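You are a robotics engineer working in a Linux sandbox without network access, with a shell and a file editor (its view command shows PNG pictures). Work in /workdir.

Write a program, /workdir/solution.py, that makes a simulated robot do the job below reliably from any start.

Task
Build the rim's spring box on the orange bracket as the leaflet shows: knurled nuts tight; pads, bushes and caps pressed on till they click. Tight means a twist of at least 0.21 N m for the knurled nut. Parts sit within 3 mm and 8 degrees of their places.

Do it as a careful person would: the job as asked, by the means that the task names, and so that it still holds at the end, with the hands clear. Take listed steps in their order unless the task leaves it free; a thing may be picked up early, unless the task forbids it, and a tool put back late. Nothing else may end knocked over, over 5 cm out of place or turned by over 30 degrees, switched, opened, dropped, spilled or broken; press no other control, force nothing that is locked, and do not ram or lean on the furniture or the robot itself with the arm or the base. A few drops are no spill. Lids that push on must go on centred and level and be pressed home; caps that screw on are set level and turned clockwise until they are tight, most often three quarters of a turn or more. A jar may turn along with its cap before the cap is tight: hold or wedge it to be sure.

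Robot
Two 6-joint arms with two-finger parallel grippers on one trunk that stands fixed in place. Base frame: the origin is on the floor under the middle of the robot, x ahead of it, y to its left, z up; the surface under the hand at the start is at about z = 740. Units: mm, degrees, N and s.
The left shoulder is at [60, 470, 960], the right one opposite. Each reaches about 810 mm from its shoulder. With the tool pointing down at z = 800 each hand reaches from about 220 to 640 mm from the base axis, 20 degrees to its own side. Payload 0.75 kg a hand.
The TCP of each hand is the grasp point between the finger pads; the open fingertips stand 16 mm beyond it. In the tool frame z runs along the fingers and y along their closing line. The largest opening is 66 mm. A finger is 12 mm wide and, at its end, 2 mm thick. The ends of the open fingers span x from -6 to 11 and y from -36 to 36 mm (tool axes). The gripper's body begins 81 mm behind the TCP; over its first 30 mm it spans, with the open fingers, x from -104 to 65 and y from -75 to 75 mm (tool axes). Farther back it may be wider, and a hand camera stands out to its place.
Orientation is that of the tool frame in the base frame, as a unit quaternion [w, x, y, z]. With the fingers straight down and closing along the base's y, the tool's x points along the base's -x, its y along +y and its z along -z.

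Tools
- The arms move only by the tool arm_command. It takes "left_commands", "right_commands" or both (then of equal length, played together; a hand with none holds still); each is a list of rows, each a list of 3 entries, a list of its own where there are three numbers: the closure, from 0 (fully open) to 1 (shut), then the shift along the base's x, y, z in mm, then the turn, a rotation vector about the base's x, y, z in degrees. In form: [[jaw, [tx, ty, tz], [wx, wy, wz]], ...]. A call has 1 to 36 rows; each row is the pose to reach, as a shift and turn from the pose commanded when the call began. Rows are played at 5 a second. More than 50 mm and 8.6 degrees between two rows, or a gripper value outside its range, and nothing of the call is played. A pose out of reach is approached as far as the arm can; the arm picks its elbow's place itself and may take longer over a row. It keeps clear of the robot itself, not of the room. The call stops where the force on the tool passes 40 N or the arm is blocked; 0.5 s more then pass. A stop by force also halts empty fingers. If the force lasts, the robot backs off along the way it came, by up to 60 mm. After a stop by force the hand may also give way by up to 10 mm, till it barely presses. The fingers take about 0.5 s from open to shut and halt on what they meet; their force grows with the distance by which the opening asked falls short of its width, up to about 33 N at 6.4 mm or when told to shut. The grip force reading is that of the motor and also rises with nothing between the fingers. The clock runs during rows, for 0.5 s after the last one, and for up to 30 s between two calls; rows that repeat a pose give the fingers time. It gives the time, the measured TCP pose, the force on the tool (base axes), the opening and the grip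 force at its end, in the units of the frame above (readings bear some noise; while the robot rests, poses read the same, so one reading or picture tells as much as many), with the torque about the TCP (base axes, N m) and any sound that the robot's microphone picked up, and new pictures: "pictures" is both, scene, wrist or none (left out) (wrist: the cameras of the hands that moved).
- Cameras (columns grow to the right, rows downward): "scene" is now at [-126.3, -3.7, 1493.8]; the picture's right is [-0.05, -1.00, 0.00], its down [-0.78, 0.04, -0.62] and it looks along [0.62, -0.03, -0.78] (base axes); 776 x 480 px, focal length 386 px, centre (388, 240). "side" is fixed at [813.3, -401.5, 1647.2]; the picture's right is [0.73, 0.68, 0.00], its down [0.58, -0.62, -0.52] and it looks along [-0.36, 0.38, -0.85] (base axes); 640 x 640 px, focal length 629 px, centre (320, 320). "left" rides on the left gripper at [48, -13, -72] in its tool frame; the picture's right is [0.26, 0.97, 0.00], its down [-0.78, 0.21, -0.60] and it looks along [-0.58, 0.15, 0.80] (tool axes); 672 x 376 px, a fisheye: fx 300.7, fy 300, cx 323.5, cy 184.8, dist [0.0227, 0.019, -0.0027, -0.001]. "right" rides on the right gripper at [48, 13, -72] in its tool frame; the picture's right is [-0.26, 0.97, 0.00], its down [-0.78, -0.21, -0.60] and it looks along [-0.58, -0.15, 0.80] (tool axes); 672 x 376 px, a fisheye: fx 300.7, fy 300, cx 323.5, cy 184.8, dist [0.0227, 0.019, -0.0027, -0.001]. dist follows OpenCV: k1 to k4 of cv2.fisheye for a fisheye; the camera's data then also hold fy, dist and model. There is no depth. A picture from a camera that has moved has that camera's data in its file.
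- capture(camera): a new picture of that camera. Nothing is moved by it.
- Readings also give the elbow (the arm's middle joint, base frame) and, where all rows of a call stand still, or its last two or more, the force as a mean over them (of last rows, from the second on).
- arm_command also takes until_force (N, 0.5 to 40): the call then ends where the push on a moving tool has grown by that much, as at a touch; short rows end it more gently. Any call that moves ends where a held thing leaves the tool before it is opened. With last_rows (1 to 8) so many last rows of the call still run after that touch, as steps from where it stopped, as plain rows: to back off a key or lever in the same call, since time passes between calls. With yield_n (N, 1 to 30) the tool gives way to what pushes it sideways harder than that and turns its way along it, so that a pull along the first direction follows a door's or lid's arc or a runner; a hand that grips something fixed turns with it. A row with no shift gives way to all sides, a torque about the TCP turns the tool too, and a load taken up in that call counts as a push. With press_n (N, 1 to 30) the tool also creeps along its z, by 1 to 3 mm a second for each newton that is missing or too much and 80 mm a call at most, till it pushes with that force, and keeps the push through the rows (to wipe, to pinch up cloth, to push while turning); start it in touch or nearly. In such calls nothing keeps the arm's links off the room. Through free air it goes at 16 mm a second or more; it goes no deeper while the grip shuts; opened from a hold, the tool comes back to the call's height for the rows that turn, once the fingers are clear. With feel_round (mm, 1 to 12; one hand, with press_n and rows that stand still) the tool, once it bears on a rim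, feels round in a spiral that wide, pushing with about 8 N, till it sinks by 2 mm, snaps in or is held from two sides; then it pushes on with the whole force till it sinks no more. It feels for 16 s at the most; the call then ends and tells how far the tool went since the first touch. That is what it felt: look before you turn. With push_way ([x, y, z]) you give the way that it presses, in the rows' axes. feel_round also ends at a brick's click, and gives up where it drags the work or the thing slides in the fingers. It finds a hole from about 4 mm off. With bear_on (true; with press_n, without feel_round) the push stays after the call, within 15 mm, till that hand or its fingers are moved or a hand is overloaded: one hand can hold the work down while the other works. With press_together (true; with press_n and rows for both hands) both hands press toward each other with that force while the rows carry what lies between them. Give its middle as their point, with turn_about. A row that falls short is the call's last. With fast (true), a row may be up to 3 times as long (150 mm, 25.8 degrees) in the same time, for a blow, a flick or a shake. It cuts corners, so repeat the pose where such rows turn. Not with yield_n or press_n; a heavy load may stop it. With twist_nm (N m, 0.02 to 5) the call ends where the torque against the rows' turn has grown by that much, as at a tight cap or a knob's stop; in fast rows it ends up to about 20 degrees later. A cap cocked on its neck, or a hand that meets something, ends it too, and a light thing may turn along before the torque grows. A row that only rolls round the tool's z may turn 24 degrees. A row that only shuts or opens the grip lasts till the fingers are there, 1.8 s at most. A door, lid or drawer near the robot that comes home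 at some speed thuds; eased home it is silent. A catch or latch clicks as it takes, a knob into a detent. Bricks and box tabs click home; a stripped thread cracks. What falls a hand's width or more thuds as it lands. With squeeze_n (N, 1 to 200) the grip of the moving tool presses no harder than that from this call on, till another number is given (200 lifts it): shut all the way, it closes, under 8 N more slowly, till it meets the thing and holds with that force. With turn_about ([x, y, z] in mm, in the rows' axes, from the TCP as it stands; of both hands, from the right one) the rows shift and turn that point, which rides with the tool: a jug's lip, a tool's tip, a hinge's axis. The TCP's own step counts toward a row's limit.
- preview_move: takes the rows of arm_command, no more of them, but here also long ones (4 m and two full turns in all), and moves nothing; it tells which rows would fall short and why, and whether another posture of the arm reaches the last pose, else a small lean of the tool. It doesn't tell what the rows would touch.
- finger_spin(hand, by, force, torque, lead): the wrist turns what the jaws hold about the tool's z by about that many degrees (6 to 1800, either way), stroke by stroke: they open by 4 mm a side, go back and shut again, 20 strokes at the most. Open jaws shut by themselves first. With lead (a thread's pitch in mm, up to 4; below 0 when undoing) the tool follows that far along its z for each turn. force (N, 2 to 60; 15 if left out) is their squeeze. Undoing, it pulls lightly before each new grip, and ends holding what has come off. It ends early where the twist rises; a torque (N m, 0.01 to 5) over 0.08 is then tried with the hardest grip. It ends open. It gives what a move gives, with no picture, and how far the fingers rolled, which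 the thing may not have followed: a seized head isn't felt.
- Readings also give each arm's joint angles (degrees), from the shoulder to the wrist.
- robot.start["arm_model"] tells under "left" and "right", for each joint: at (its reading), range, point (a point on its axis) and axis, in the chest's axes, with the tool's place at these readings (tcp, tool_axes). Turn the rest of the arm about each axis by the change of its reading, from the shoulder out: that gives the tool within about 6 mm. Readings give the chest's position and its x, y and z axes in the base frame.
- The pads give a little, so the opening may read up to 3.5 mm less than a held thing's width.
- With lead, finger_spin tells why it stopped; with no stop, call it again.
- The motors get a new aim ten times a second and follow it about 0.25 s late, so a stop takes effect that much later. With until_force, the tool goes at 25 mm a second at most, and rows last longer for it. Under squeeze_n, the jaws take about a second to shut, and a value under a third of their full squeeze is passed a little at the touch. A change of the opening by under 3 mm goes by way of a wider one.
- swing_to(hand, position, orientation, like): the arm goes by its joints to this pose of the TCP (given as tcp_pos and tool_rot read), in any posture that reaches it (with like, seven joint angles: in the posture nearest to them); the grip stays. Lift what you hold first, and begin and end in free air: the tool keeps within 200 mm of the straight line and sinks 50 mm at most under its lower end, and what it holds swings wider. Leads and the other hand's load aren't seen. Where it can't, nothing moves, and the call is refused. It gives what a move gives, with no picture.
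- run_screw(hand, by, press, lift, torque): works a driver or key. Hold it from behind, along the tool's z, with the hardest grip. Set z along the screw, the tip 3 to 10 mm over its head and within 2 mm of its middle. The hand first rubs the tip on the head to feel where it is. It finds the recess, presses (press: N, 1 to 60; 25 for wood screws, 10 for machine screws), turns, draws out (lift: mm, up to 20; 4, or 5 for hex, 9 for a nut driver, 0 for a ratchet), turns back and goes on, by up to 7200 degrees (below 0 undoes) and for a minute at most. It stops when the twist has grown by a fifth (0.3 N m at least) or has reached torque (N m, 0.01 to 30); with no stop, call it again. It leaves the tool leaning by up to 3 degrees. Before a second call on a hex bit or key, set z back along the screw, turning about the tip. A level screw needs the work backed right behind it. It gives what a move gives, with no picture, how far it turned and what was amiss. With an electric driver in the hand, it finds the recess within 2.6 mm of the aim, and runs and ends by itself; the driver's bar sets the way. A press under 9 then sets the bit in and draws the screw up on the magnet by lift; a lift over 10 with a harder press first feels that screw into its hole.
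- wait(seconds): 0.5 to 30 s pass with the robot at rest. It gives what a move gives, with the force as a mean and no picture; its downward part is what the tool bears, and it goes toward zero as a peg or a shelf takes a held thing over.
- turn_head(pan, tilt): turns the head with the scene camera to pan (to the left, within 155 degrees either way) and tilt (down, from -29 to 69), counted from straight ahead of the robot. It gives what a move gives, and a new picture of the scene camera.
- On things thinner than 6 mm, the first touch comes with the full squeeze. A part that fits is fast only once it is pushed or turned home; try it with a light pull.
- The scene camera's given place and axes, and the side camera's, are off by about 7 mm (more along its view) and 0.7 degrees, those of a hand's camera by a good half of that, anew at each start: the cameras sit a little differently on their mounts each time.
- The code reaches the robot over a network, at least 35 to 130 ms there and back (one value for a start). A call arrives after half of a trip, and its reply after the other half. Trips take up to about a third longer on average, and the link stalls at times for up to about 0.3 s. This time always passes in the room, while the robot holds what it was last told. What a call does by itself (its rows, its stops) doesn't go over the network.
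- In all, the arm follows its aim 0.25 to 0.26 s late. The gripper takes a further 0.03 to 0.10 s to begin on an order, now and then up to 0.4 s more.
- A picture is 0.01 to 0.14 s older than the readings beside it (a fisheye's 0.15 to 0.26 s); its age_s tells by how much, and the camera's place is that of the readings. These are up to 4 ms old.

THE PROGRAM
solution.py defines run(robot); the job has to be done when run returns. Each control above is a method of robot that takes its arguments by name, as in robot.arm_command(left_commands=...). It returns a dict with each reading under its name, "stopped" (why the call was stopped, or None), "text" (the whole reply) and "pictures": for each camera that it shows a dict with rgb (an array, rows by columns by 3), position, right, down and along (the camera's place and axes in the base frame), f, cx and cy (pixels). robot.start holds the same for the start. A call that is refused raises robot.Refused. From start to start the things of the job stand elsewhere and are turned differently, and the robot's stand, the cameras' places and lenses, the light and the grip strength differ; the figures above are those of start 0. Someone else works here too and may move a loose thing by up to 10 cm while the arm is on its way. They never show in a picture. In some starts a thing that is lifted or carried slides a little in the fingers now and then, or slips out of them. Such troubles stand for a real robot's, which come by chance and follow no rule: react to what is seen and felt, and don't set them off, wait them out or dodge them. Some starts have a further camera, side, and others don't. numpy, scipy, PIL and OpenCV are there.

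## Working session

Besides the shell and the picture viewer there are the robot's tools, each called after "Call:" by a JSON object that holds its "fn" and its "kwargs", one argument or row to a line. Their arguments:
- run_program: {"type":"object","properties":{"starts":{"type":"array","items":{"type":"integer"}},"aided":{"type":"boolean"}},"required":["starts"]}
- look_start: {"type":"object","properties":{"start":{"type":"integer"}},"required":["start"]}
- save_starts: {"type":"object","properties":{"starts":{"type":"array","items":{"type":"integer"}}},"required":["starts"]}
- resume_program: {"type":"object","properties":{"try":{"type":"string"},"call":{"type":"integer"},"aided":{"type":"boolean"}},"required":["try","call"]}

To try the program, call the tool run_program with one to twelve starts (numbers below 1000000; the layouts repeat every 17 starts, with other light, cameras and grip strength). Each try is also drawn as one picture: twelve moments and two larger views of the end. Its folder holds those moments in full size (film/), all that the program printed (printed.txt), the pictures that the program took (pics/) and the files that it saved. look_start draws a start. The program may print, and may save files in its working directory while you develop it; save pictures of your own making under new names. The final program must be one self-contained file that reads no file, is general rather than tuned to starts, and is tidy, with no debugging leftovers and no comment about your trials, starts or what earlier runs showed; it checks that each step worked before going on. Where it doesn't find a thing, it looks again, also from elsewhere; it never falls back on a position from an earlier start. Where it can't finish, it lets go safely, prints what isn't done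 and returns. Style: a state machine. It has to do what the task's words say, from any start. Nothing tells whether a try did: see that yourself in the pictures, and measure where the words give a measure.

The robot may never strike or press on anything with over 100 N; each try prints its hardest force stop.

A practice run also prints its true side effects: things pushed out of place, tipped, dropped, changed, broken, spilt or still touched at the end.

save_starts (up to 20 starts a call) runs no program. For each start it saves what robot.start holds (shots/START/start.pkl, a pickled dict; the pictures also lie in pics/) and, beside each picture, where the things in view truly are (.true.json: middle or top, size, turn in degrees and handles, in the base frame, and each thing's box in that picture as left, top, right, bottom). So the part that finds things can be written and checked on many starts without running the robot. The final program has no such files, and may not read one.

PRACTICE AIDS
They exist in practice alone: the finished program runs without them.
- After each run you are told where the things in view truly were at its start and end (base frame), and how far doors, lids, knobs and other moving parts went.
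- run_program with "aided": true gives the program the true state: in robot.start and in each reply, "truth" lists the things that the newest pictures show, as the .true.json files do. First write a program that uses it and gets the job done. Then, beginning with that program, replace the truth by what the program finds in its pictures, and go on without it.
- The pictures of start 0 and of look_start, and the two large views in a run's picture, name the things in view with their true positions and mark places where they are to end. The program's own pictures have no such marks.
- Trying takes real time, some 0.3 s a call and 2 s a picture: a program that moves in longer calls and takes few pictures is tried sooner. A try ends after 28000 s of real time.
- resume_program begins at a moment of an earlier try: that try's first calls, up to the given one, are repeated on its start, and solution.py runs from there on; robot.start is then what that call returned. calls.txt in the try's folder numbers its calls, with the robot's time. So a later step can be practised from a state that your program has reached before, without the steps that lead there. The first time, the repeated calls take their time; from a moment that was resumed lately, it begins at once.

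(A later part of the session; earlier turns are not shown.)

```bash
cd /workdir; cat src/c_kit.py src/d_arm.py
```

```text
from b_vision import *  #dev

# ----------------------------------------------------------------------------
# The robot's shape
# ----------------------------------------------------------------------------

TABLE_Z = 740.0
SHOULDERS = {'left': np.array([60.0, 470.0, 960.0]), 'right': np.array([60.0, -470.0, 960.0])}
HAND_LENGTH = 199.7
FULL_OPENING = 66.0
TIP = np.array([4.3, 0.0, 16.0])
TIP_ON_AXIS = np.array([0.0, 0.0, 16.0])
ROOM = [box('table', (170, 1200), (-900, 900), (TABLE_Z - 50, TABLE_Z)),
        box('table', (-200, 192), (-700, 700), (TABLE_Z, TABLE_Z + 84))]


def finger_corners(gap):
    """Corners of each finger's wedge and of its root, in the tool's frame."""
    wedge = ([(x, out, 16) for x in (-0.7, 9.3) for out in (0, 1.7)]
             + [(x, out, -32) for x in (-18, 18.8) for out in (0, 18)])
    root = [(x, out, z) for x in (-20, 20) for out, z in ((0, -32), (26, -32), (38, -44), (38, -70), (0, -70))]
    return [np.array([(x, side * (gap / 2 + 0.1 + 0.1 * (16 - z) + out), z) for x, out, z in piece])
            for piece in (wedge, root) for side in (1, -1)]


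def fingers(gap):
    """The two wedges, then the two roots."""
    return [Hull('finger', corners) for corners in finger_corners(gap)]


def gripper_points(side, gap):
    """Points all over the gripper, to check what it would touch."""
    def lattice(*spans):
        axes = [np.linspace(a, b, 2 + int((b - a) / 9)) for a, b in spans]
        return np.stack(np.meshgrid(*axes), -1).reshape(-1, 3)

    lens = -14 if side == 'left' else 14
    points = [lattice((-30, 30), (-75, 75), (-81, -81)), lattice((-104, -30), (-23, 23), (-81, -81)),
              lattice((38, 66), (lens - 13, lens + 13), (-80, -67))]
    for corners in finger_corners(gap):
        first, second = np.triu_indices(len(corners), 1)
        points += [corners] + [corners[first] * t + corners[second] * (1 - t) for t in (0.25, 0.5, 0.75)]
    return np.vstack(points)


def pointing(roll, lean=0.0):
    """Tool axes: fingers down, leaning the way that the camera looks, then turned about the vertical."""
    return rot(z=roll) @ rot(y=180 - lean)


def tool_at(place, R, point=TIP):
    """The tool's pose that has one of its points, by default the middle of the fingertips, at a place."""
    return frame(np.asarray(place, float) - R @ point, R)


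def stretch(side, T):
    """Distance from the shoulder to the wrist."""
    return length(T[:3, 3] - HAND_LENGTH * T[:3, 2] - SHOULDERS[side])


def outward(side, point):
    """Heading from the shoulder to a point."""
    away = np.asarray(point)[:2] - SHOULDERS[side][:2]
    return np.degrees(np.arctan2(away[1], away[0]))


# ----------------------------------------------------------------------------
# The kit's shapes. Each thing's frame has x away from the robot, y to the left and z up,
# with its origin under its middle; the rocker shares the bracket's x and y.
# ----------------------------------------------------------------------------

STUD_TOP = 108.0
STUDS = [(22.0, 28.0), (22.0, -28.0)]
PEGS = [(58.0, 30.0), (58.0, -30.0)]
CORNER_HOLES = [(45.0, 74.0), (45.0, -74.0)]
HINGE = np.array([-50.0, 0.0, 31.6])
ROCKER_SEAT = 20.0
FIN = np.array([-14.7, 0.0, 12.0])
TO_LEFT, TO_RIGHT = rot(x=-90), rot(x=90)


def bracket_solids():
    solids = [box('orange', (-78, 78), (-92, 92), (0, 4)), box('orange', (-53.2, -47.2), (-50, 50), (4, 20))]
    for side, way in ((1, TO_LEFT), (-1, TO_RIGHT)):
        solids += [box('orange', (-70, -30.2), (50 * side, 54 * side), (4, 47.2)),
                   Hole('orange', 5.7, 54, frame(HINGE, way)), Hole('orange', 5.7, -50, frame(HINGE, way))]
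    solids += [Hole('orange', 7.1, 4, frame((x, y, 0))) for x, y in CORNER_HOLES]
    solids += [Round('steel', 4.8, 6, STUD_TOP - 0.8, frame((x, y, 0))) for x, y in STUDS]
    return solids + [Round('steel', 3.4, 4, 11.6, frame((x, y, 0))) for x, y in PEGS]


def rocker_solids():
    axis = HINGE - ROCKER_SEAT * UP
    return ([box('orange', (-59.5, 70), (-48, 48), (0, 4)), box('orange', (-16.7, -12.7), (-30, 30), (4, 28)),
             Round('orange', 9, -48, 48, frame(axis, TO_LEFT))]
            + [Hole('orange', 6, 48, frame(axis, way)) for way in (TO_LEFT, TO_RIGHT)]
            + [Hole('orange', 5.8, 4, frame((x, y, 0))) for x, y in STUDS])


SITE_SHAPES = {
    'bracket': bracket_solids(),
    'rocker': [],
    'table': [],
    'right tray': [box('wood', (-76.7, 76.7), (-104, 104), (0, 12)), box('wood', (-5, 4), (2, 99), (12, 20))],
    'left tray': [box('wood', (-51.7, 51.7), (-104, 104), (0, 12))],
    'rack': [box('wood', (-20, 20), (-86, 146), (0, 12)), box('wood', (-12, 12), (113, 127), (12, 24.5))]
            + [box('wood', (-13, 13), (y - 4, y + 4), (12, 27)) for y in (-29.5, 40.3)],
}


class Kind:
    """A sort of part: its shape, its places on a tray, and the ways to hold it.

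    Round parts lie along their own z. A hold is the tool's pose in the part's frame, and comes
    with a cost; width is what the fingers close on.
    """

    def __init__(self, solids, width, holds, tray, slots, is_round=True):
        self.solids, self.width, self.holds = solids, width, holds
        self.tray, self.slots = tray, slots
        self.turns = range(-180, 180, 6) if is_round else (0,)


def from_above(height, point=TIP):
    """Holds of a standing part, with the fingertips so high over its lower end."""
    return [(tool_at((0, 0, height), pointing(0, lean), point), 0.1 * lean) for lean in range(0, 41, 5)]


def upright(x, ys, z=12.0):
    return [frame((x, y, z)) for y in ys]


FIN_HOLDS = [(tool_at(FIN, rot(y=-cant) @ pointing(-90), TIP_ON_AXIS), 1.8 * cant)
             for cant in range(0, 31, 2)]
PIN_SHANK_HOLDS = [(tool_at((6, 0, 60), rot(y=90 - lean)), 0.1 * lean) for lean in (0, 10, 20)]
PIN_HEAD_HOLDS = [(tool_at((5, 0, 3.5), rot(y=90 - 32)), 0)]
CAP_END_HOLDS = [(tool_at((0, -1, 8.5), rot(x=90 + askew)), 0.6 * abs(askew)) for askew in (0, 6, -6, 12, -12, 18, -18, 24, -24)]
CAP_SIDE_HOLDS = [(tool_at((-4, 0, 11), rot(y=-90 - 28)), 0)]

KINDS = {
    'bush': Kind([Round('white', 6.8, 0, 4), Round('white', 12, 4, 14, bevel=1.0), Hole('white', 4.8, 14)],
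                 24, from_above(8), 'left tray', upright(-26, (-75, -25))),
    'pad': Kind([Round('black', 11, 0, 16, bevel=2.5)],
                22, from_above(8), 'left tray', upright(-26, (25, 75))),
    'rocker': Kind(rocker_solids(), 4, FIN_HOLDS, 'rocker', [frame()], is_round=False),
    'pin': Kind([Round('steel', 9, 0, 10.5, bevel=0.8), Round('steel', 5, 10.5, 135.5, bevel=1.2)],
                10, PIN_SHANK_HOLDS, 'rack', [frame((0, -68, 30), TO_LEFT)]),
    'pin cap': Kind([Round('blue', 9, 0, 17, bevel=1.0), Hole('blue', 5.4, 0, frame(R=rot(x=180)))],
                    17.5, CAP_END_HOLDS, 'rack', [frame((0, 111.5, 30), TO_LEFT)]),
    'cup': Kind([Round('black', 16, 0, 9.7, mouth=14), Hole('black', 14.2, 9.7), Hole('black', 6, 2.5)],
                32, from_above(3), 'left tray', upright(26, (-25, 25))),
    'spring': Kind([Round('black', 12.4, 0, 41.5)],
                   25, from_above(20), 'right tray', upright(53.3, (75, 25))),
    'keeper': Kind([Round('brass', 8, 0, 5), Round('brass', 13.5, 5, 13, bevel=2.0), Hole('brass', 5.3, 13)],
                   28, from_above(5), 'right tray', upright(53.3, (-25, -75))),
    'washer': Kind([Round('steel', 11.8, 0, 2), Hole('steel', 5.3, 2)],
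                   24, from_above(-2), 'right tray', upright(-0.5, (75, 25), 20.0)),
    'nut': Kind([Round('steel', 13.8, 0, 12, bevel=0.6), Hole('steel', 5.2, 12)],
                28, from_above(2.5, TIP_ON_AXIS)[:1], 'right tray', upright(-0.5, (-25, -75))),
    'thread cap': Kind([Round('red', 8, 0, 15, bevel=2.0)],
                       16, from_above(5), 'right tray', upright(-52.3, (25, -25))),
}
from c_kit import *  #dev

# ----------------------------------------------------------------------------
# Arms
# ----------------------------------------------------------------------------

FULL_STRETCH = 596.0
CARRY_Z = 925.0
PARKING = {'left': (350.0, 350.0, 1000.0), 'right': (400.0, -350.0, 1000.0)}
# For each joint: by how many degrees its command must lead before it moves, by how many it
# may go in a row, and how soft it is beside the others.
DEAD_BAND = np.array([0.08, 0.95, 0.5, 0.2, 0.25, 0.1])
STRIDE = np.array([5.0, 5.0, 7.0, 9.0, 9.0, 9.0])
SOFTNESS = np.array([1.0, 1.0, 1.0, 3.0, 3.0, 3.0])
SHOULDER = np.array([0.0, 1.0, 0.0, 0.0, 0.0, 0.0])
WRIST = np.array([0.0, 0.0, 0.0, 1.0, 1.0, 1.0])


class Trouble(Exception):
    """A step did not work out."""


class Link:
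    """The robot, its latest readings and the number of clicks that it has heard."""

    def __init__(self, robot):
        self.robot = robot
        self.latest = robot.start
        self.clicks = 0
        LINK[0] = self; self.calls = 0  #dev

    def call(self, control, **arguments):
        self.calls += 1  #dev
        try:
            reply = getattr(self.robot, control)(**arguments)
        except self.robot.Refused as refusal:
            raise Trouble(f'{control} was refused: {refusal}') from None
        if 'time' in reply:
            self.latest = reply
        if said(reply).strip() and control != 'capture': log('SAID', said(reply))  #dev
        self.clicks += bool(re.search('snap|click', str(reply.get('heard'))))
        return reply


class Chain:
    """An arm's six joints, from the model that the robot gives."""

    def __init__(self, model, chest):
        self.used = np.linalg.norm(model['axis'], axis=1) > 0.5
        self.zero = np.array(model['at'])[self.used]
        self.points = np.array(model['point'])[self.used] + chest
        self.axes = unit(model['axis'])[self.used]
        axes = Rotation.from_matrix(np.transpose(model['tool_axes']))
        self.tool = frame(np.add(model['tcp'], chest), axes.as_matrix())

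    def forward(self, angles, point=(0, 0, 0)):
        """The tool's pose, and how one of its points shifts and turns for a degree of each joint."""
        turns = Rotation.from_rotvec(self.axes * (angles - self.zero)[:, None], degrees=True).as_matrix()
        T, pivots, axes = np.eye(4), [], []
        for pivot, axis, R in zip(self.points, self.axes, turns):
            pivots.append(carry(T, pivot))
            axes.append(T[:3, :3] @ axis)
            T = T @ frame(pivot - R @ pivot, R)
        T = T @ self.tool
        return T, np.c_[np.radians(np.cross(axes, carry(T, point) - pivots)), axes].T

    def pose(self, angles):
        return self.forward(angles)[0]

    def solve(self, goal, angles):
        """Joint angles, near those given, that put the tool at goal."""
        for _ in range(30):
            T, slopes = self.forward(angles)
            step = np.linalg.solve(slopes.T @ slopes + 0.01 * np.eye(6), slopes.T @ offset_of(goal, T))
            angles = angles + step * min(1, 15 / max(np.abs(step).max(), 1e-9))
            if np.abs(step).max() < 0.003:
                break
        return np.r_[angles[:5], wrap(angles[5])]


def raised(T, height=CARRY_Z):
    return shifted(T, max(height - T[2, 3], 0) * UP)


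class Arm:
    """One arm, steered joint by joint in the frame of its own readings.

    Each joint's command leads its goal by the joint's dead band, in the way that it is to go,
    and by its sag, which is learnt from the moves through free air.
    """

    def __init__(self, link, side):
        self.link, self.side = link, side
        self.chain = Chain(link.latest['arm_model'][side], link.latest['chest position'])
        self.command = self.angles
        self.sag = np.zeros(6)
        self.opening = FULL_OPENING

    def reading(self, name):
        return self.link.latest[f'{self.side}_{name}']

    @property
    def pose(self):
        w, x, y, z = self.reading('tool_rot')
        return frame(self.reading('tcp_pos'), Rotation.from_quat([x, y, z, w]).as_matrix())

    @property
    def angles(self):
        return self.chain.solve(self.pose, np.array(self.reading('joint angles'))[self.chain.used])

    @property
    def gap(self):
        return self.reading('finger_gap')

    def within_reach(self, T):
        """T, drawn in toward the shoulder if the arm is too short for it."""
        wrist = T[:3, 3] - HAND_LENGTH * T[:3, 2] - SHOULDERS[self.side]
        excess = length(wrist[:2]) - np.sqrt(max(FULL_STRETCH ** 2 - wrist[2] ** 2, 0))
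        return shifted(T, -max(excess, 0) * unit(wrist * [1, 1, 0]))

    def play(self, commands, **options):
        """Send a row for each set of joint commands, and more where they lie far apart."""
        jaw = float(np.clip(1 - self.opening / FULL_OPENING, 0, 1))
        rows, last = [], self.command
        for command in commands:
            step = offset_of(self.chain.pose(command), self.chain.pose(last))
            count = int(max(length(step[:3]) / 46, length(step[3:]) / 8.2, *np.abs(command - last) / STRIDE)) + 1
            rows += list(np.linspace(last, command, count + 1)[1:])
            last = command
        while rows:
            count = 36 if np.ptp([row[5] for row in rows]) < 120 else 20
            batch, rows, start = rows[:count], rows[count:], self.chain.pose(self.command)
            steps = [offset_of(self.chain.pose(row), start).tolist() for row in batch]
            sent = {f'{self.side}_commands': [[jaw, step[:3], step[3:]] for step in steps]}
            reply = self.link.call('arm_command', **sent, **options)
            stopped = reply['stopped'] or 'out of reach' in reply['text'] and 'out of reach'
            log('      play', len(batch), 'cmd', batch[-1], 'q', self.angles, 'sag', self.sag, round(stretch(self.side, self.pose)), self.reading('force'))  #dev
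            self.command = self.angles if stopped else batch[-1]
            if stopped:
                raise Trouble(f'the {self.side} arm was stopped: {stopped}')

    def drive(self, path, learn):
        """Lead the joints through a list of angles; learn is the share of the miss put down to sag."""
        start = last = self.angles
        lead, commands, moved = self.command - start, [], np.zeros(6, bool)
        for angles in path:
            moving = np.abs(angles - last) > 0.004
            lead = np.where(moving, self.sag + DEAD_BAND * np.sign(angles - last), lead)
            commands.append(angles + lead)
            last, moved = angles, moved | moving
        taken_up = self.command + 0.85 * (commands[0] - path[0] + start - self.command)
        self.play([taken_up, taken_up + 0.3 * (commands[0] - taken_up), *commands, commands[-1]])
        self.sag = self.sag + learn * moved * (last - self.angles)

    def move(self, *stops, pace=36.0, learn=1.0):
        """Go along straight lines through some poses, by at most pace mm a row."""
        last, path = self.pose, [self.angles]
        for stop in stops:
            step = offset_of(stop, last)
            count = int(max(length(step[:3]) / pace, length(step[3:]) / 7)) + 1
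            for k in range(count):
                path.append(self.chain.solve(self.within_reach(between(last, stop, (k + 1) / count)), path[-1]))
            last = stop
        self.drive(path[1:], learn)

    def travel(self, goal):
        """Go up, over everything on the table, and come down on a pose."""
        first, last = self.within_reach(raised(self.pose)), self.within_reach(raised(goal))
        halfway = self.chain.pose((self.angles + self.chain.solve(last, self.angles)) / 2)
        self.move(first, frame((first[:3, 3] + last[:3, 3]) / 2, halfway[:3, :3]), last, goal)

    def park(self):
        spot = frame(PARKING[self.side], pointing(0))
        if length(self.pose[:3, 3] - spot[:3, 3]) > 25:
            self.travel(spot)

    def trim(self, goal, point, way):
        """Correct the miss of a point of the tool across a way, with the wrist alone.

        The wrist swings back and comes again, since a small step would not break it loose.
        """
        angles = self.angles
        miss = np.r_[carry(goal, point) - carry(self.pose, point), offset_of(goal, self.pose)[3:]]
        weights = block_diag(np.eye(3) - np.outer(way, way), 0.4 * np.eye(3))
        slopes = self.chain.forward(angles, point)[1] * WRIST
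        target = angles + np.linalg.lstsq(weights @ slopes, weights @ miss, rcond=None)[0]
        command = target + self.sag + DEAD_BAND * WRIST
        self.play([command - 1.2 * WRIST, command, command])
        self.sag = self.sag + 0.5 * WRIST * (target - self.angles)

    def settle(self, goal, within, short, point=TIP, way=UP):
        """Bring a point of the tool to its goal, within so many mm across a way and short along it."""
        for attempt in range(9):
            miss = carry(self.pose, point) - carry(goal, point)
            across, along = length(np.cross(miss, way)), abs(miss @ way)
            tilt = length(offset_of(goal, self.pose)[3:])
            log('    settle', miss, round(across, 1), round(miss @ way, 1), 'tilt', round(tilt, 1))  #dev
            ease = 1 + 0.07 * attempt
            if across > 6 or along > short * ease or tilt > 2.2 * ease:
                self.move(*[shifted(goal, 12 * way)] * bool(miss @ way < 10), goal, pace=5, learn=0.7)
            elif across > within * ease:
                self.trim(goal, point, way)
            else:
                return

    def arc(self, point):
        """The way that a point of the tool rises when the shoulder alone moves."""
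        slope = self.chain.forward(self.angles, point)[1][:3] @ SHOULDER
        return unit(slope) * np.sign(slope[2])

    def dip(self, depth, point):
        """Lower a point of the tool by the shoulder alone, the surest way to go a few mm."""
        angles = self.angles
        change = -depth * SHOULDER / (self.chain.forward(angles, point)[1][2] @ SHOULDER)
        rest = angles + self.sag + DEAD_BAND * np.sign(change)
        self.play([rest + change * share for share in (-0.2, 0.33, 0.67, 1, 1)])

    def push(self, way, amount, point=TIP):
        """Push harder along a way, by so many mm of the arm's give; gives the force that way."""
        slopes = way @ self.chain.forward(self.angles, point)[1][:3]
        change = amount * SOFTNESS * slopes / (SOFTNESS * slopes @ slopes)
        self.play([self.command + change * share for share in (0.33, 0.67, 1, 1)])
        return -way @ self.reading('force')

    def feel_round(self, way, force):
        """Push along a way and feel round in a spiral till the load sinks into its seat."""
        rows = {f'{self.side}_commands': [[1.0, [0, 0, 0], [0, 0, 0]]] * 3}
        self.link.call('arm_command', **rows, press_n=force, feel_round=4.5, push_way=way.tolist())
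        self.command = self.angles

    def relax(self):
        """Stay where the arm is, without pushing on anything."""
        self.play(list(np.linspace(self.command, self.angles + self.sag, 4)[1:]))

    def jaws(self, opening, rows=3, **options):
        self.opening = opening
        self.play([self.command] * rows, **options)


class Hand(Arm):
    """An arm with its camera, what it holds, and what it knows of where things are."""

    def __init__(self, link, side):
        super().__init__(link, side)
        data = link.latest['pictures'][side]
        self.gains = grey_gains(data['rgb'])
        self.told_mount = inv(Picture(data, self.gains).told) @ self.pose
        self.mount = self.told_mount
        self.skew = np.eye(3)
        self.offset = np.zeros(3)
        self.bearings = {}
        self.load = None

    def photograph(self):
        return Picture(self.link.call('capture', camera=self.side)['pictures'][self.side], self.gains)

    def fingers_in_view(self):
        return placed(fingers(self.gap), self.mount)

    def in_view(self):
        """The fingers and what they hold, in the camera's frame."""
        held = placed(self.load.kind.solids, self.mount @ self.load.pose) if self.load else []
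        return self.fingers_in_view() + held

    def calibrate(self):
        """Find how the camera really sits, from the outline of the open fingers."""
        picture = self.photograph()
        shape = fingers(FULL_OPENING)
        moves = [frame((x, y, z)) for x in range(-12, 13, 2) for y in range(-10, 11, 2) for z in range(-14, 15, 2)]
        guess, _ = best_guess(picture, shape[:2], self.told_mount, moves, placed(shape[2:], self.told_mount))
        fit = Fit(picture, shape[:2], guess, (5, 5, 5, 0.35, 0.35, 0.35), placed(shape[2:], guess),
                  reaches=(8, 6, 4, 3), step=1.0)
        self.mount = fit.pose
        log(self.side, 'mount', untwist(inv(self.told_mount) @ fit.pose), round(fit.share, 2), keep('cal', picture, [(shape, fit.pose)]))  #dev
        return fit.share > 0.75


class Bearing:
    """How one hand's readings relate to a site: where it stands, and how the tool is skewed there."""

    def __init__(self, place, skew):
        self.place, self.skew, self.known = place, skew, False

    def local(self, read):
        return inv(self.place) @ frame(read[:3, 3], self.skew @ read[:3, :3])

    def read(self, local):
        T = self.place @ local
        return frame(T[:3, 3], self.skew.T @ T[:3, :3])

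    def learn(self, read, local):
        """Take in that the tool is at local while it reads as read."""
        whole = local[:3, :3] @ read[:3, :3].T
        turn = heading(self.skew) - heading(whole)
        trusted = not self.known and abs(wrap(turn - heading(self.place))) < 6
        level = rot(z=heading(self.place) if trusted else turn)
        self.known = True
        self.skew = level @ whole
        self.place = frame(read[:3, 3] - level @ local[:3, 3], level)
```

```bash
cd /workdir; cat src/e_world.py src/f_plans.py
```

```text
from d_arm import *  #dev

# ----------------------------------------------------------------------------
# Where things are
# ----------------------------------------------------------------------------

class Part:
    """A small part: the site that it lies on or is fitted to, and its pose there."""

    def __init__(self, name, site, pose):
        self.name, self.kind, self.site, self.pose = name, KINDS[name], site, pose


def top_view(picture, paint, height, cell):
    """Likeness to a paint on a level grid over the table, and the grid's x and y."""
    xs, ys = np.arange(190, 860, cell), np.arange(-540, 541, cell)
    grid = np.stack(np.meshgrid(xs, ys, [TABLE_Z + height], indexing='ij'), -1)[:, :, 0]
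    pixels = picture.project(carry(inv(picture.told), grid))
    return sample(picture.likeness(paint), pixels) * np.float32(picture.shows(pixels)), grid


def find_slab(picture, slab, taken):
    """Best place for a site's base plate in the head's picture, away from the plates already taken."""
    cell, border = 4, 14
    corners = np.array([end for edge in slab.edges for end in edge[:2]])
    low, high = corners.min(0), corners.max(0)
    view, grid = top_view(picture, slab.paint, high[2], cell)
    for other in taken:
        flat = carry(inv(other.pose), grid) * [1, 1, 0] + UP
        view[other.distance(flat) < 8] = 0
    span = np.arange(-42, 43) * cell
    patch = np.stack(np.meshgrid(span, span, [1.0], indexing='ij'), -1)[:, :, 0]
    best = (-np.inf, None)
    for angle in range(-60, 61, 3):
        local = patch @ rot(z=angle)
        outside = np.maximum(low - local, local - high)[..., :2].max(-1)
        inner, ring = outside < 0, (outside > 2) & (outside < border)
        score = cv2.filter2D(view, -1, np.float32(inner / inner.sum() - ring / ring.sum()),
                             borderType=cv2.BORDER_CONSTANT)
        peak = np.unravel_index(np.argmax(score), score.shape)
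        if score[peak] > best[0]:
            best = (score[peak], frame((*grid[peak][:2], TABLE_Z), rot(z=angle)))
    return best


class World:
    """The sites (bracket, rocker, trays, rack) as the head sees them, and the parts on them."""

    def __init__(self, link):
        self.link = link
        self.gains = grey_gains(link.latest['pictures']['scene']['rgb'])
        self.places = {'table': frame(TABLE_Z * UP)}
        self.parts = [Part(name, kind.tray, slot) for name, kind in KINDS.items() for slot in kind.slots]

    def solids(self, site, without=None):
        solids = list(SITE_SHAPES[site])
        for part in self.parts:
            if part.site == site and part is not without:
                solids += placed(part.kind.solids, part.pose)
        return solids

    def around(self, site, without=None):
        """Everything that stands on the table, in one site's frame."""
        back = inv(self.places[site])
        return [solid for name, place in self.places.items()
                for solid in placed(self.solids(name, without), back @ place)] + placed(ROOM, back)

    def head_picture(self, pan=0.0, tilt=48.0):
        self.link.call('turn_head', pan=pan, tilt=tilt)
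        return Picture(self.link.call('capture', camera='scene')['pictures']['scene'], self.gains)

    def survey(self, picture):
        """Find the sites in a picture of the head's; gives those that are missing."""
        taken, missing = [], []
        for site in SITE_SHAPES:
            shape = self.solids(site)
            if not shape or site == 'table':
                continue
            score, place = find_slab(picture, shape[0], taken)
            if score < 0.3:
                missing.append(site)
                continue
            fit = Fit(picture, shape, inv(picture.told) @ place, (6, 6, 0, 0, 0, 4),
                      reaches=(4, 3, 2), step=4.0)
            self.places[site] = picture.told @ fit.pose
            taken += placed(shape[:1], self.places[site])
            log('survey', site, self.places[site][:2, 3], round(heading(self.places[site]), 1), round(score, 2), round(fit.share, 2))  #dev
        keep('survey', picture, [(self.solids(s), inv(picture.told) @ p) for s, p in self.places.items() if self.solids(s)])  #dev
        return missing

    def bearing(self, hand, site):
        if site not in hand.bearings:
            hand.bearings[site] = Bearing(shifted(self.places[site], hand.offset), hand.skew)
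        return hand.bearings[site]

    def sight(self, hand, site, picture, doubt=3.0):
        """Fit a site to a hand's picture and learn from it; gives the site's pose in the camera's frame.

        doubt is how far (mm) the site may be from where the hand expects it.
        """
        bearing, read = self.bearing(hand, site), hand.pose
        solids = self.solids(site)
        hiders = hand.in_view()
        expected = hand.mount @ inv(bearing.local(read))
        if site == 'table':
            return expected
        for doubt in sorted({doubt, max(doubt, 8.0), max(doubt, 30.0)}):
            steps = np.linspace(-doubt, doubt, 2 * int(np.ceil(doubt / 2.5)) + 1)
            turns = (0,) if doubt < 10 else (-9, -6, -3, 0, 3, 6, 9)
            moves = [frame((x, y, 0), rot(z=a)) for a in turns for x in steps for y in steps]
            start = expected if doubt < 5 else best_guess(picture, solids, expected, moves, hiders, step=6.0)[0]
            fit = Fit(picture, solids, expected, doubt * np.array([0.5, 0.5, 0.3, 0.1, 0.1, 0.2]), hiders,
                      reaches=(8, 5, 3, 3) if doubt < 10 else (16, 12, 8, 5, 3, 3), start=start)
            if fit.share > (0.65 if doubt < 5 else 0.5) and fit.count > min(5 * doubt, 50):
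                break
        else:
            log('sight failed', site, fit.share, fit.count, keep('lost ' + site, picture, [(solids, fit.pose, hiders)], expected=expected))  #dev
            return None
        log('  sight', site, untwist(inv(expected) @ fit.pose), 'share', round(fit.share, 2), fit.count, 'spread', fit.spread.round(2).tolist(), keep(site, picture, [(solids, fit.pose, hiders)], read=read, mount=hand.mount, gap=hand.gap))  #dev
        fresh = not bearing.known
        bearing.learn(read, inv(fit.pose) @ hand.mount)
        hand.skew = bearing.skew
        hand.offset = np.where([fresh, fresh, True], (bearing.place - self.places[site])[:3, 3], hand.offset)
        hand.bearings.pop('table', None)
        return fit.pose


def grid(*halves, steps=(1.5, 1.5, 1.5, 3.0, 3.0, 3.0)):
    """Moves that cover so much to each side along and about x, y and z."""
    spans = [np.linspace(-half, half, 2 * int(np.ceil(half / step)) + 1) for half, step in zip(halves, steps)]
    return [twist(v) for v in np.stack(np.meshgrid(*spans), -1).reshape(-1, 6)]


def find_part(picture, part, pivot, guess, hiders, doubt, slack):
    """Fit a part to a picture; gives its pose in the camera's frame, and the fit.

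    pivot is a frame on the part; doubt (how far to search) and slack go by its axes.
    """
    solids = placed(part.kind.solids, inv(pivot))
    step = 1.0 if len(solids) < 5 else 2.0
    start, _ = best_guess(picture, solids, guess @ pivot, grid(*doubt), hiders, step=1.5 * step, gap=2.5)
    fit = Fit(picture, solids, guess @ pivot, slack, hiders, reaches=(6, 4, 3, 3), step=step, start=start)
    log('  part', part.name, untwist(inv(guess @ pivot) @ fit.pose), 'share', round(fit.share, 2), fit.count, keep(part.name, picture, [(solids, fit.pose, hiders)], guess=guess, pivot=pivot))  #dev
    return fit.pose @ inv(pivot), fit
from e_world import *  #dev

# ----------------------------------------------------------------------------
# Planning
# ----------------------------------------------------------------------------

EASY_STRETCH = 585.0
LIFTING_RADIUS = 520.0


def footprint(slab, step=12.0):
    """Points round the edge of a base plate."""
    return np.vstack([a + np.outer(np.linspace(0, 1, 2 + int(length(b - a) / step)), b - a)
                      for a, b, _, _ in slab.edges if a[2] == b[2] > 0])


def plates(world, but):
    """The base plates of all sites but one."""
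    return [solid for site, place in world.places.items() if site not in (but, 'table')
            for solid in placed(world.solids(site)[:1], place)]


def slide_path(world, goal):
    """Places of the bracket from where it stands to goal (x, y, heading), keeping off the trays."""
    start = world.places['bracket']
    first = np.array([start[0, 3], start[1, 3], heading(start)])
    others = plates(world, 'bracket')
    edge = footprint(SITE_SHAPES['bracket'][0]) * [1, 1, 0.5]
    changes = np.array([(0, y, a) for y in range(-39, 40, 3) for a in range(-21, 22, 3)], float)
    effort = ((changes[:, None] - changes) ** 2).sum(2) * 0.05
    count = max(2, int(abs(goal[0] - first[0]) / 15))
    straight = [first + (np.asarray(goal) - first) * (k + 1) / count for k in range(count)]
    middle = len(changes) // 2
    cost, choices = np.where(np.arange(len(changes)) == middle, 0, np.inf), []
    for spot in straight:
        points = np.array([carry(standing(*(spot + change)), edge) for change in changes])
        total = cost + effort
        choices.append(total.argmin(1))
        cost = total.min(1) + np.maximum(25 - clearance(others, points), 0) ** 2 * 0.1
    index, path = middle, []
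    for spot, choice in zip(straight[::-1], choices[::-1]):
        path.insert(0, standing(*(spot + changes[index])))
        index = choice[index]
    return path


def tow_path(world):
    """Places of the rocker on its way round the trays to where the left arm can lift it."""
    start = world.places['rocker']
    others = plates(world, 'rocker')
    edge = footprint(KINDS['rocker'].solids[0]) * [1, 1, 0.5]
    options = []
    for angle in range(80, 181, 10):
        for count in range(12):
            path = [shifted(start, rot(z=angle)[:, 0] * 30 * k) for k in range(count + 1)]
            inward = (SHOULDERS['left'] - carry(path[-1], FIN)) * [1, 1, 0]
            rest = max(length(inward) - LIFTING_RADIUS, 0)
            path += [shifted(path[-1], unit(inward) * d) for d in np.linspace(0, rest, int(rest / 30) + 2)[1:]]
            room = clearance(others, np.array([carry(place, edge) for place in path[1:]])).min()
            options.append((30 * count + rest + 40 * max(18 - room, 0), path[1:]))
    return min(options, key=lambda option: option[0])[1]


def standing(x, y, turn):
    return frame((x, y, TABLE_Z), rot(z=turn))


def strain(hand, read):
    """Cost of a pose for the arm: infinite out of reach, least upright and in the middle of its range."""
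    reach = stretch(hand.side, read)
    tilt = np.degrees(np.arccos(np.clip(-read[2, 2], -1, 1)))
    level = rot(*(unit(np.cross(read[:3, 2], -UP)) * tilt)) @ read[:3, :3]
    roll = abs(wrap(heading(level) + 180 - outward(hand.side, read[:3, 3])))
    if reach > FULL_STRETCH - 3 or roll > 140 or tilt > 62:
        return np.inf
    return (max(reach - 560, 0) / 10) ** 2 + roll * 0.03 + tilt * 0.25


def crowding(world, site, part, hand, tools):
    """Cost of each of some tool poses for how near the gripper comes to other things."""
    body = np.vstack([gripper_points(hand.side, part.kind.width + more) for more in (0, 12)])
    at_tips = body[:, 2] > TIP[2] - 8
    points = np.array([carry(tool, body) for tool in tools])
    near = [solid for solid in world.around(site, part) if clearance([solid], tools[0][None, :3, 3]) < 170]
    room = clearance(near, points[:, ~at_tips])
    for solid in near:
        underfoot = corners_of([solid])[:, 2].max() < carry(tools[0], TIP)[2] + 1
        room = np.minimum(room, clearance([solid], points[:, at_tips]) + 9 * underfoot)
    return np.maximum(9 - room, 0) * 3 + np.maximum(2 - room, 0) * 30


def best_approach(world, hand, site, part, seat, hold, rise=0.0):
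    """The best turn about its own axis for a part that is to be at seat in some hold; and its cost."""
    bearing = world.bearing(hand, site)
    seats = [seat @ frame(R=rot(z=turn)) for turn in part.kind.turns]
    costs = np.array([max(strain(hand, bearing.read(s @ hold)),
                          strain(hand, bearing.read(shifted(s @ frame(rise * UP) @ hold, 10 * UP)))) for s in seats])
    reached = np.flatnonzero(np.isfinite(costs))
    if len(reached):
        costs[reached] += crowding(world, site, part, hand, [seats[k] @ hold for k in reached])
    return seats[np.argmin(costs)], costs.min()


def choose_hold(world, hand, part, holds, seat=None, rise=0.0):
    """The hold that suits both where a part lies and its seat, and the part's pose turned to suit that."""
    options = []
    for hold, penalty in holds:
        turned, cost = best_approach(world, hand, part.site, part, part.pose, hold)
        cost += penalty
        if seat is not None and part.kind.turns[0]:
            cost += best_approach(world, hand, 'bracket', part, seat, hold, rise)[1]
        options.append((cost, hold, turned))
        if len(options) > 2 and options[-3][0] < min(options[-2][0], cost, 15):
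            break
    cost, hold, turned = min(options, key=lambda option: option[0])
    log('hold', part.name, 'tool', rotvec((turned @ hold)[:3, :3] @ pointing(0).T), [round(o[0]) if o[0] < 1e4 else None for o in options])  #dev
    if cost > 200:
        raise Trouble(f'the {hand.side} hand cannot get at the {part.name}')
    return hold, turned
```

```bash
cd /workdir; cat src/g_job.py
```

```text
from f_plans import *  #dev

LEFT_SPOT = (295.0, 42.0, 0.0)
WORK_SPOT = (310.0, -5.0, 0.0)


def squared(pose):
    """A part's pose in the tool's frame, once the fingers have turned it square to their faces."""
    nearest = pose[:3, np.argmax(np.abs(pose[1, :3]))]
    if abs(pose[1, 2]) < 0.7 and abs(nearest[1]) < 0.999:
        return pose
    turn = Rotation.align_vectors([[0, np.sign(nearest[1]), 0]], [nearest])[0].as_matrix()
    return frame(TIP - turn @ TIP, turn) @ pose


class Job:
    def __init__(self, robot):
        self.link = Link(robot)
        self.hands = {side: Hand(self.link, side) for side in SHOULDERS}
        self.world = World(self.link)

    def look(self, hand, site, doubt=3.0):
        picture = hand.photograph()
        seen = self.world.sight(hand, site, picture, doubt)
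        if seen is None:
            raise Trouble(f'the {site} is not where it was')
        return picture, seen

    def survey(self):
        for hand in self.hands.values():
            hand.park()
        return self.world.survey(self.world.head_picture())

    def drag(self, goal):
        world = self.world
        place = world.places['bracket']
        options = []
        for side, way in (('left', 1), ('right', -1)):
            for lean in range(0, 50, 3):
                grip = tool_at((-50, 52 * way, 27), pointing(0, lean))
                if stretch(side, place @ grip) < EASY_STRETCH:
                    options.append((lean, side, way, grip))
                    break
        lean, side, way, grip = min(options, key=lambda option: option[0])
        hand = self.hands[side]
        log('drag', side, lean)  #dev
        hand.bearings.pop('bracket', None)
        bearing = world.bearing(hand, 'bracket')
        hand.opening = 36
        hand.travel(bearing.read(shifted(grip, (-20, 0, 85))))
        self.look(hand, 'bracket', 30)
        hand.move(bearing.read(shifted(grip, (0, 0, 38))))
        self.look(hand, 'bracket')
        hand.move(bearing.read(grip), pace=8)
        hand.settle(bearing.read(grip), 2.0, 2.0)
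        hand.jaws(0, squeeze_n=200)
        log('gap', hand.gap)  #dev
        self.look(hand, 'bracket')
        hand.offset = bearing.place[:3, 3] - place[:3, 3]
        log('offset', hand.offset)  #dev
        body = gripper_points(side, 36)
        path = [p for p in slide_path(world, goal) if clearance(ROOM[1:], carry(p @ grip, body)) > 14]
        held, sag = inv(bearing.place) @ hand.pose, hand.sag
        for want in path + path[-1:]:
            want = shifted(want, hand.offset)
            now = hand.pose @ inv(held)
            level = frame(now[:3, 3] * [1, 1, 0] + bearing.place[2, 3] * UP, rot(z=heading(now)))
            hand.move(want @ inv(bearing.place) @ level @ held, pace=8, learn=0.5)
            now = hand.pose @ inv(held)
            bearing.place = frame(now[:3, 3], rot(z=heading(now)))
            self.look(hand, 'bracket', 8)
            log('lag', want[:2, 3], offset_of(want, bearing.place), 'sag', hand.sag - sag)  #dev
        hand.sag = sag
        hand.relax()
        hand.jaws(36)
        hand.move(shifted(hand.pose, 30 * UP), pace=10)
        hand.park()

    def get_bearing(self, hand, site, point):
        """Have a first look at a site from well above, if this hand has not seen it yet."""
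        bearing = self.world.bearing(hand, site)
        if not bearing.known and site != 'table':
            target = carry(bearing.place, point)
            views = [tool_at(target, pointing(outward(hand.side, target), lean), (-5, 0, 115)) for lean in range(0, 46, 5)]
            hand.travel(next((v for v in views if stretch(hand.side, v) < EASY_STRETCH), views[-1]))
            self.look(hand, site, 30)
        return bearing

    def rehearse(self, hand, tool):
        """Look at the bracket with the open hand from a pose in which a load will hide much of it."""
        bearing = self.get_bearing(hand, 'bracket', HINGE)
        hand.opening = FULL_OPENING
        hand.travel(bearing.read(tool))
        self.look(hand, 'bracket', 8)

    def pick(self, hand, part, holds, seat=None, rise=0.0, width=None):
        world, site, width = self.world, part.site, width or part.kind.width
        hand.opening = width + 22
        bearing = self.get_bearing(hand, site, carry(part.pose @ holds[0][0], TIP))
        hold, part.pose = choose_hold(world, hand, part, holds, seat, rise)
        hand.travel(bearing.read(part.pose @ hold @ frame(-42 * UP)))
        picture, seen = self.look(hand, site, 8)
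        if site != part.name:
            pivot = inv(part.pose) @ frame(carry(part.pose @ hold, TIP))
            hiders = hand.in_view() + placed(world.solids(site, part), seen)
            turn = 2.0 if abs(part.pose[2, 2]) < 0.5 else 0.0
            doubt, slack = (6, 6, 0, 0, 0, 0), (4, 4, 0.3, turn / 2, turn / 2, turn)
            if site == 'table':
                doubt, slack = (27, 27, 0, 0, 0, 3 * turn), (20, 20, 2, turn / 4, turn / 4, 4 * turn)
            found, fit = find_part(picture, part, pivot, seen @ part.pose, hiders, doubt, slack)
            if fit.share < 0.4:
                raise Trouble(f'the {part.name} is not where it was')
            part.pose = inv(seen) @ found
        hand.move(bearing.read(part.pose @ hold @ frame(-28 * UP)), pace=6)
        hand.move(bearing.read(part.pose @ hold), pace=6, learn=0.7)
        hand.settle(bearing.read(part.pose @ hold), 1.2, 1.4)
        hand.jaws(0, rows=5, squeeze_n=30)
        log('gap', hand.gap, hand.reading('gripper_force'))  #dev
        if not -4 < hand.gap - width < 3 or hand.gap < 2:
            raise Trouble(f'the {part.name} was missed')
        lying, part.site, hand.load = part.pose, hand.side, part

        def take_over(tool):
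            off = carry(inv(tool) @ lying @ hold, TIP) - TIP
            part.pose = frame(off * [1, 0, 1]) @ squared(inv(hold))
            log('  off', off)  #dev

        take_over(bearing.local(hand.pose))
        if site != part.name:
            picture = hand.photograph()
            if (site, part.name) != ('rack', 'pin') and world.sight(hand, site, picture) is not None:
                take_over(bearing.local(hand.pose))
            self.weigh_up(hand, picture, 0.5)

    def tow(self, hand):
        """Slide the held rocker toward the shoulder, which cannot lift it at a long reach."""
        bearing, sag = hand.bearings['rocker'], hand.sag
        offset = bearing.place @ inv(self.world.places['rocker'])
        for place in tow_path(self.world):
            bearing.place = offset @ place
            tools = [bearing.read(hold) for hold, _ in FIN_HOLDS]
            want = next((T for T in tools if stretch(hand.side, T) < EASY_STRETCH), tools[-1])
            hand.move(want, pace=8, learn=0.3)
            hand.sag = np.clip(hand.sag, sag - 0.8, sag + 0.8)
            log('tow', place[:2, 3], offset_of(want, hand.pose), hand.sag - sag, hand.reading('force'))  #dev
        hand.load.pose = inv(FIN_HOLDS[0][0])
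        for _ in range(2):
            hand.move(shifted(want, 40 * UP), pace=8)
        self.weigh_up(hand, hand.photograph(), 4.0)

    def weigh_up(self, hand, picture, slip):
        """Measure how the part sits in the fingers; slip is how far it may have slid in them."""
        part = hand.load
        if hand.gap < part.kind.width - 4 or hand.gap < 2:
            raise Trouble(f'the {part.name} has left the fingers')
        pivot = inv(part.pose) @ frame(TIP - [0, 0, 4])
        long = part.name in ('rocker', 'pin')
        swing = 2 * slip if part.name == 'rocker' else 0
        slack = (1 + slip, 0.2 + swing / 5, slip, 0.3 + swing, slip * (0.6 if part.name == 'pin' else 1), 0.3 + 0.5 * long)
        search = (3 + slip, 0, 1.5 + slip, swing, 2 * slip * long, 0)
        down = unit(hand.pose[2, :3] * [-1, 0, -1])
        slides = range(6, 31 if part.name in ('spring', 'rocker') else 7, 6)
        trials = [(0, (0,) * 6), (0, search)] + [(slid, search) for slid in slides if slip >= 2]
        best, pose = 0.35, part.pose
        for slid, doubt in trials:
            guess = hand.mount @ shifted(part.pose, slid * down)
            found, fit = find_part(picture, part, pivot, guess, hand.fingers_in_view(), doubt, slack)
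            if fit.share > best + 0.1 * bool(slid):
                best, pose = fit.share + 0.08, inv(hand.mount) @ found
            if best > 0.8:
                break
        log('  in hand', part.name, untwist(pose @ inv(part.pose)), round(best - 0.08, 2))  #dev
        part.pose = pose

    def tool_for(self, hand, seat, rise=0.0):
        """The tool's reading that has the held part so far along its axis from a seat."""
        return self.world.bearing(hand, 'bracket').read(seat @ frame(rise * UP) @ inv(hand.load.pose))

    def off_seat(self, hand, seat):
        """Where the held part is in its seat's frame, by the readings."""
        return inv(seat) @ self.world.bearing(hand, 'bracket').local(hand.pose) @ hand.load.pose

    def axis(self, hand, seat):
        return self.world.bearing(hand, 'bracket').place[:3, :3] @ seat[:3, 2]

    def view(self, hand, doubt=3.0, slip=0.3):
        hidden = hand.load.name == 'rocker'
        self.weigh_up(hand, hand.photograph() if hidden else self.look(hand, 'bracket', doubt)[0], slip)

    def look_round_load(self, hand, seat, rise):
        """Find the bracket from both sides, for a load that hides it from straight above."""
        bearing, seen = self.world.bearing(hand, 'bracket'), []
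        for go, aside in ((hand.travel, (75, 45, 0)), (hand.move, (-80, 5, 0))):
            go(self.tool_for(hand, frame(aside) @ seat, rise + 25))
            self.weigh_up(hand, self.look(hand, 'bracket', 8 if bearing.known else 30)[0], 2.0)
            seen.append((bearing.place, frame(R=bearing.skew)))
            log('bearing', bearing.place[:3, 3], heading(bearing.place), rotvec(bearing.skew))  #dev
        bearing.place, skew = (between(first, second, 0.5) for first, second in zip(*seen))
        bearing.skew = skew[:3, :3]
        hand.move(self.tool_for(hand, seat, rise + 25))

    def carry_to(self, hand, seat, rise):
        """Bring the held part near the start of its way to the seat; gives the seat, turned to suit the hand."""
        world, part = self.world, hand.load
        seat, cost = best_approach(world, hand, 'bracket', part, seat, inv(part.pose), rise)
        log('place', rotvec((seat @ inv(part.pose))[:3, :3] @ pointing(0).T), round(cost))  #dev
        known = world.bearing(hand, 'bracket').known
        if part.name == 'rocker':
            self.look_round_load(hand, seat, rise)
        else:
            hand.travel(shifted(self.tool_for(hand, seat, rise + 12 * np.sign(rise)), (15 if known else 30) * UP))
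            self.view(hand, 8 if known else 30, 2.0)
        return seat

    def line_up(self, hand, seat, rise, nose=0.0):
        """Set the held part's nose just before the entry, on the line along which it will be fed."""
        for gap, within in ((10, 2.0), (7, 0.6), (7, 0.7), (7, 0.9)):
            point = carry(hand.load.pose, nose * UP)
            way = hand.arc(point) if seat[2, 2] > 0.9 else self.axis(hand, seat) * np.sign(rise)
            hand.settle(shifted(self.tool_for(hand, seat, rise), gap * way), within, 0.45 * gap, point, way)
            self.view(hand)
            point = carry(hand.load.pose, nose * UP)
            miss = carry(hand.pose, point) - carry(self.tool_for(hand, seat, rise), point)
            log('line up', round(length(np.cross(miss, way)), 1), round(miss @ way, 1), rotvec(self.off_seat(hand, seat)[:3, :3]))  #dev
            if length(np.cross(miss, way)) < min(within + 0.2, 0.8) or (within > 0.8 > gap / 10):
                return

    def feed(self, hand, seat, rise):
        """Move the held part along its axis to so far from the seat; gives where it got to."""
        hand.move(self.tool_for(hand, seat, rise), pace=5, learn=0)
        off = self.off_seat(hand, seat)
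        log('feed', round(rise, 1), off[:3, 3], rotvec(off[:3, :3]), hand.reading('force'))  #dev
        return off[2, 3]

    def push(self, hand, seat, rise, amount):
        force = hand.push(-np.sign(rise) * self.axis(hand, seat), amount, hand.load.pose[:3, 3])
        off = self.off_seat(hand, seat)
        log('push', amount, round(force, 1), off[:3, 3], rotvec(off[:3, :3]), hand.reading('force'))  #dev
        return force

    def engage(self, hand, seat, rise, nose=0.0):
        """Get the held part past the entry of its seat."""
        out, clicks = np.sign(rise), self.link.clicks

        def entered():
            return (rise - self.off_seat(hand, seat)[2, 3]) * out > 2.5 or self.link.clicks > clicks

        for _ in range(4):
            self.line_up(hand, seat, rise, nose)
            if seat[2, 2] > 0.9:
                hand.dip(self.off_seat(hand, seat)[2, 3] - rise + 4, hand.load.pose[:3, 3])
                log('dip', self.off_seat(hand, seat)[:3, 3], hand.reading('force'))  #dev
            else:
                self.feed(hand, seat, rise - 4.5 * out)
            if not entered():
                self.push(hand, seat, rise, 5)
            if not entered():
                self.view(hand); log('MISSED at', self.off_seat(hand, seat)[:3, 3])  #dev
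                hand.feel_round(-out * self.axis(hand, seat), 6)
                log('felt', self.off_seat(hand, seat)[:3, 3])  #dev
                self.view(hand, 8, 1.0)
            if entered():
                return
            hand.relax()
            self.feed(hand, seat, rise + 14 * out)
        raise Trouble(f'the {hand.load.name} does not go on')

    def slide(self, hand, seat, end):
        """Lead the engaged part on to so far from the seat; gives how far short it stays."""
        at = self.off_seat(hand, seat)[2, 3]
        way = np.sign(end - at)
        for stop in np.linspace(at, end, int(abs(end - at) / 22) + 2)[1:]:
            at = self.feed(hand, seat, stop)
            if (stop - at) * way > 7:
                break
        return (end - at) * way

    def nest(self, hand, seat, rim):
        """Lower a part that is on its stud into the one below, whose rim is so high over the seat."""
        for _ in range(3):
            self.slide(hand, seat, rim + 5)
            hand.dip(self.off_seat(hand, seat)[2, 3] + 1, hand.load.pose[:3, 3])
            self.view(hand, 4, 1.0)
            log('NEST dip', self.off_seat(hand, seat)[:3, 3], hand.reading('force'))  #dev
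            if self.off_seat(hand, seat)[2, 3] > rim / 4:
                hand.feel_round(-self.axis(hand, seat), 5)
                self.view(hand, 6, 1.0)
                log('NEST felt', self.off_seat(hand, seat)[:3, 3], hand.reading('force'))  #dev
            if self.off_seat(hand, seat)[2, 3] < rim / 2:
                return
            hand.relax()
        raise Trouble(f'the {hand.load.name} does not sink into its seat')

    def pinch_stack(self, hand, seat):
        """Shut the jaws on a keeper and the spring under it, crosswise, so that it drops into the spring."""
        bearing = self.world.bearing(hand, 'bracket')
        for roll in (-90, 0):
            level = pointing(outward(hand.side, carry(bearing.place, seat[:3, 3])) - heading(bearing.place) + roll)
            tool = bearing.read(tool_at(seat[:3, 3] + 0.5 * UP, level))
            hand.move(tool, pace=6)
            hand.settle(tool, 1.5, 1.5)
            hand.jaws(0, rows=5, squeeze_n=30)
            log('pinch gap', hand.gap, bearing.local(hand.pose)[:3, 3])  #dev
            hand.jaws(42, squeeze_n=200)

    def press_home(self, hand, seat, rise, clicks):
        """Push till the part clicks."""
        for _ in range(7):
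            if self.link.clicks > clicks or self.push(hand, seat, rise, 5) > 30:
                break
        hand.relax()
        return self.link.clicks > clicks

    def let_go(self, hand, seat, site='bracket', width=0):
        part = hand.load
        hand.relax()
        hand.jaws((width or part.kind.width) + 9, squeeze_n=200)
        part.site, part.pose, hand.load = site, seat, None

    def lay_down(self, hand, spot):
        """Put the held part on the table, at a pose in the table's frame."""
        part = hand.load
        spot, _ = best_approach(self.world, hand, 'table', part, spot, inv(part.pose))
        tool = self.world.bearing(hand, 'table').read(spot @ inv(part.pose))
        hand.travel(shifted(tool, 35 * UP))
        self.weigh_up(hand, hand.photograph(), 2.0)
        hand.settle(shifted(tool, 10 * UP), 5, 3)
        hand.dip(hand.pose[2, 3] - tool[2, 3] + 5, TIP)
        log('laid', offset_of(hand.pose, tool), hand.reading('force'))  #dev
        self.let_go(hand, spot, 'table')
        hand.move(hand.pose @ frame(-40 * UP), pace=8)

    def inspect(self, hand, part, lift=40):
        hand.move(shifted(hand.pose, lift * UP), pace=12)
        picture, seen = self.look(hand, 'bracket')
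        hiders = hand.in_view() + placed(self.world.solids('bracket', part), seen)
        found, fit = find_part(picture, part, frame(), seen @ part.pose, hiders, (1.5, 1.5, 6, 0, 0, 0), (1, 1, 4, 2, 2, 1))
        log('INSPECT', part.name, untwist(inv(seen @ part.pose) @ found), round(fit.share, 2))  #dev
```

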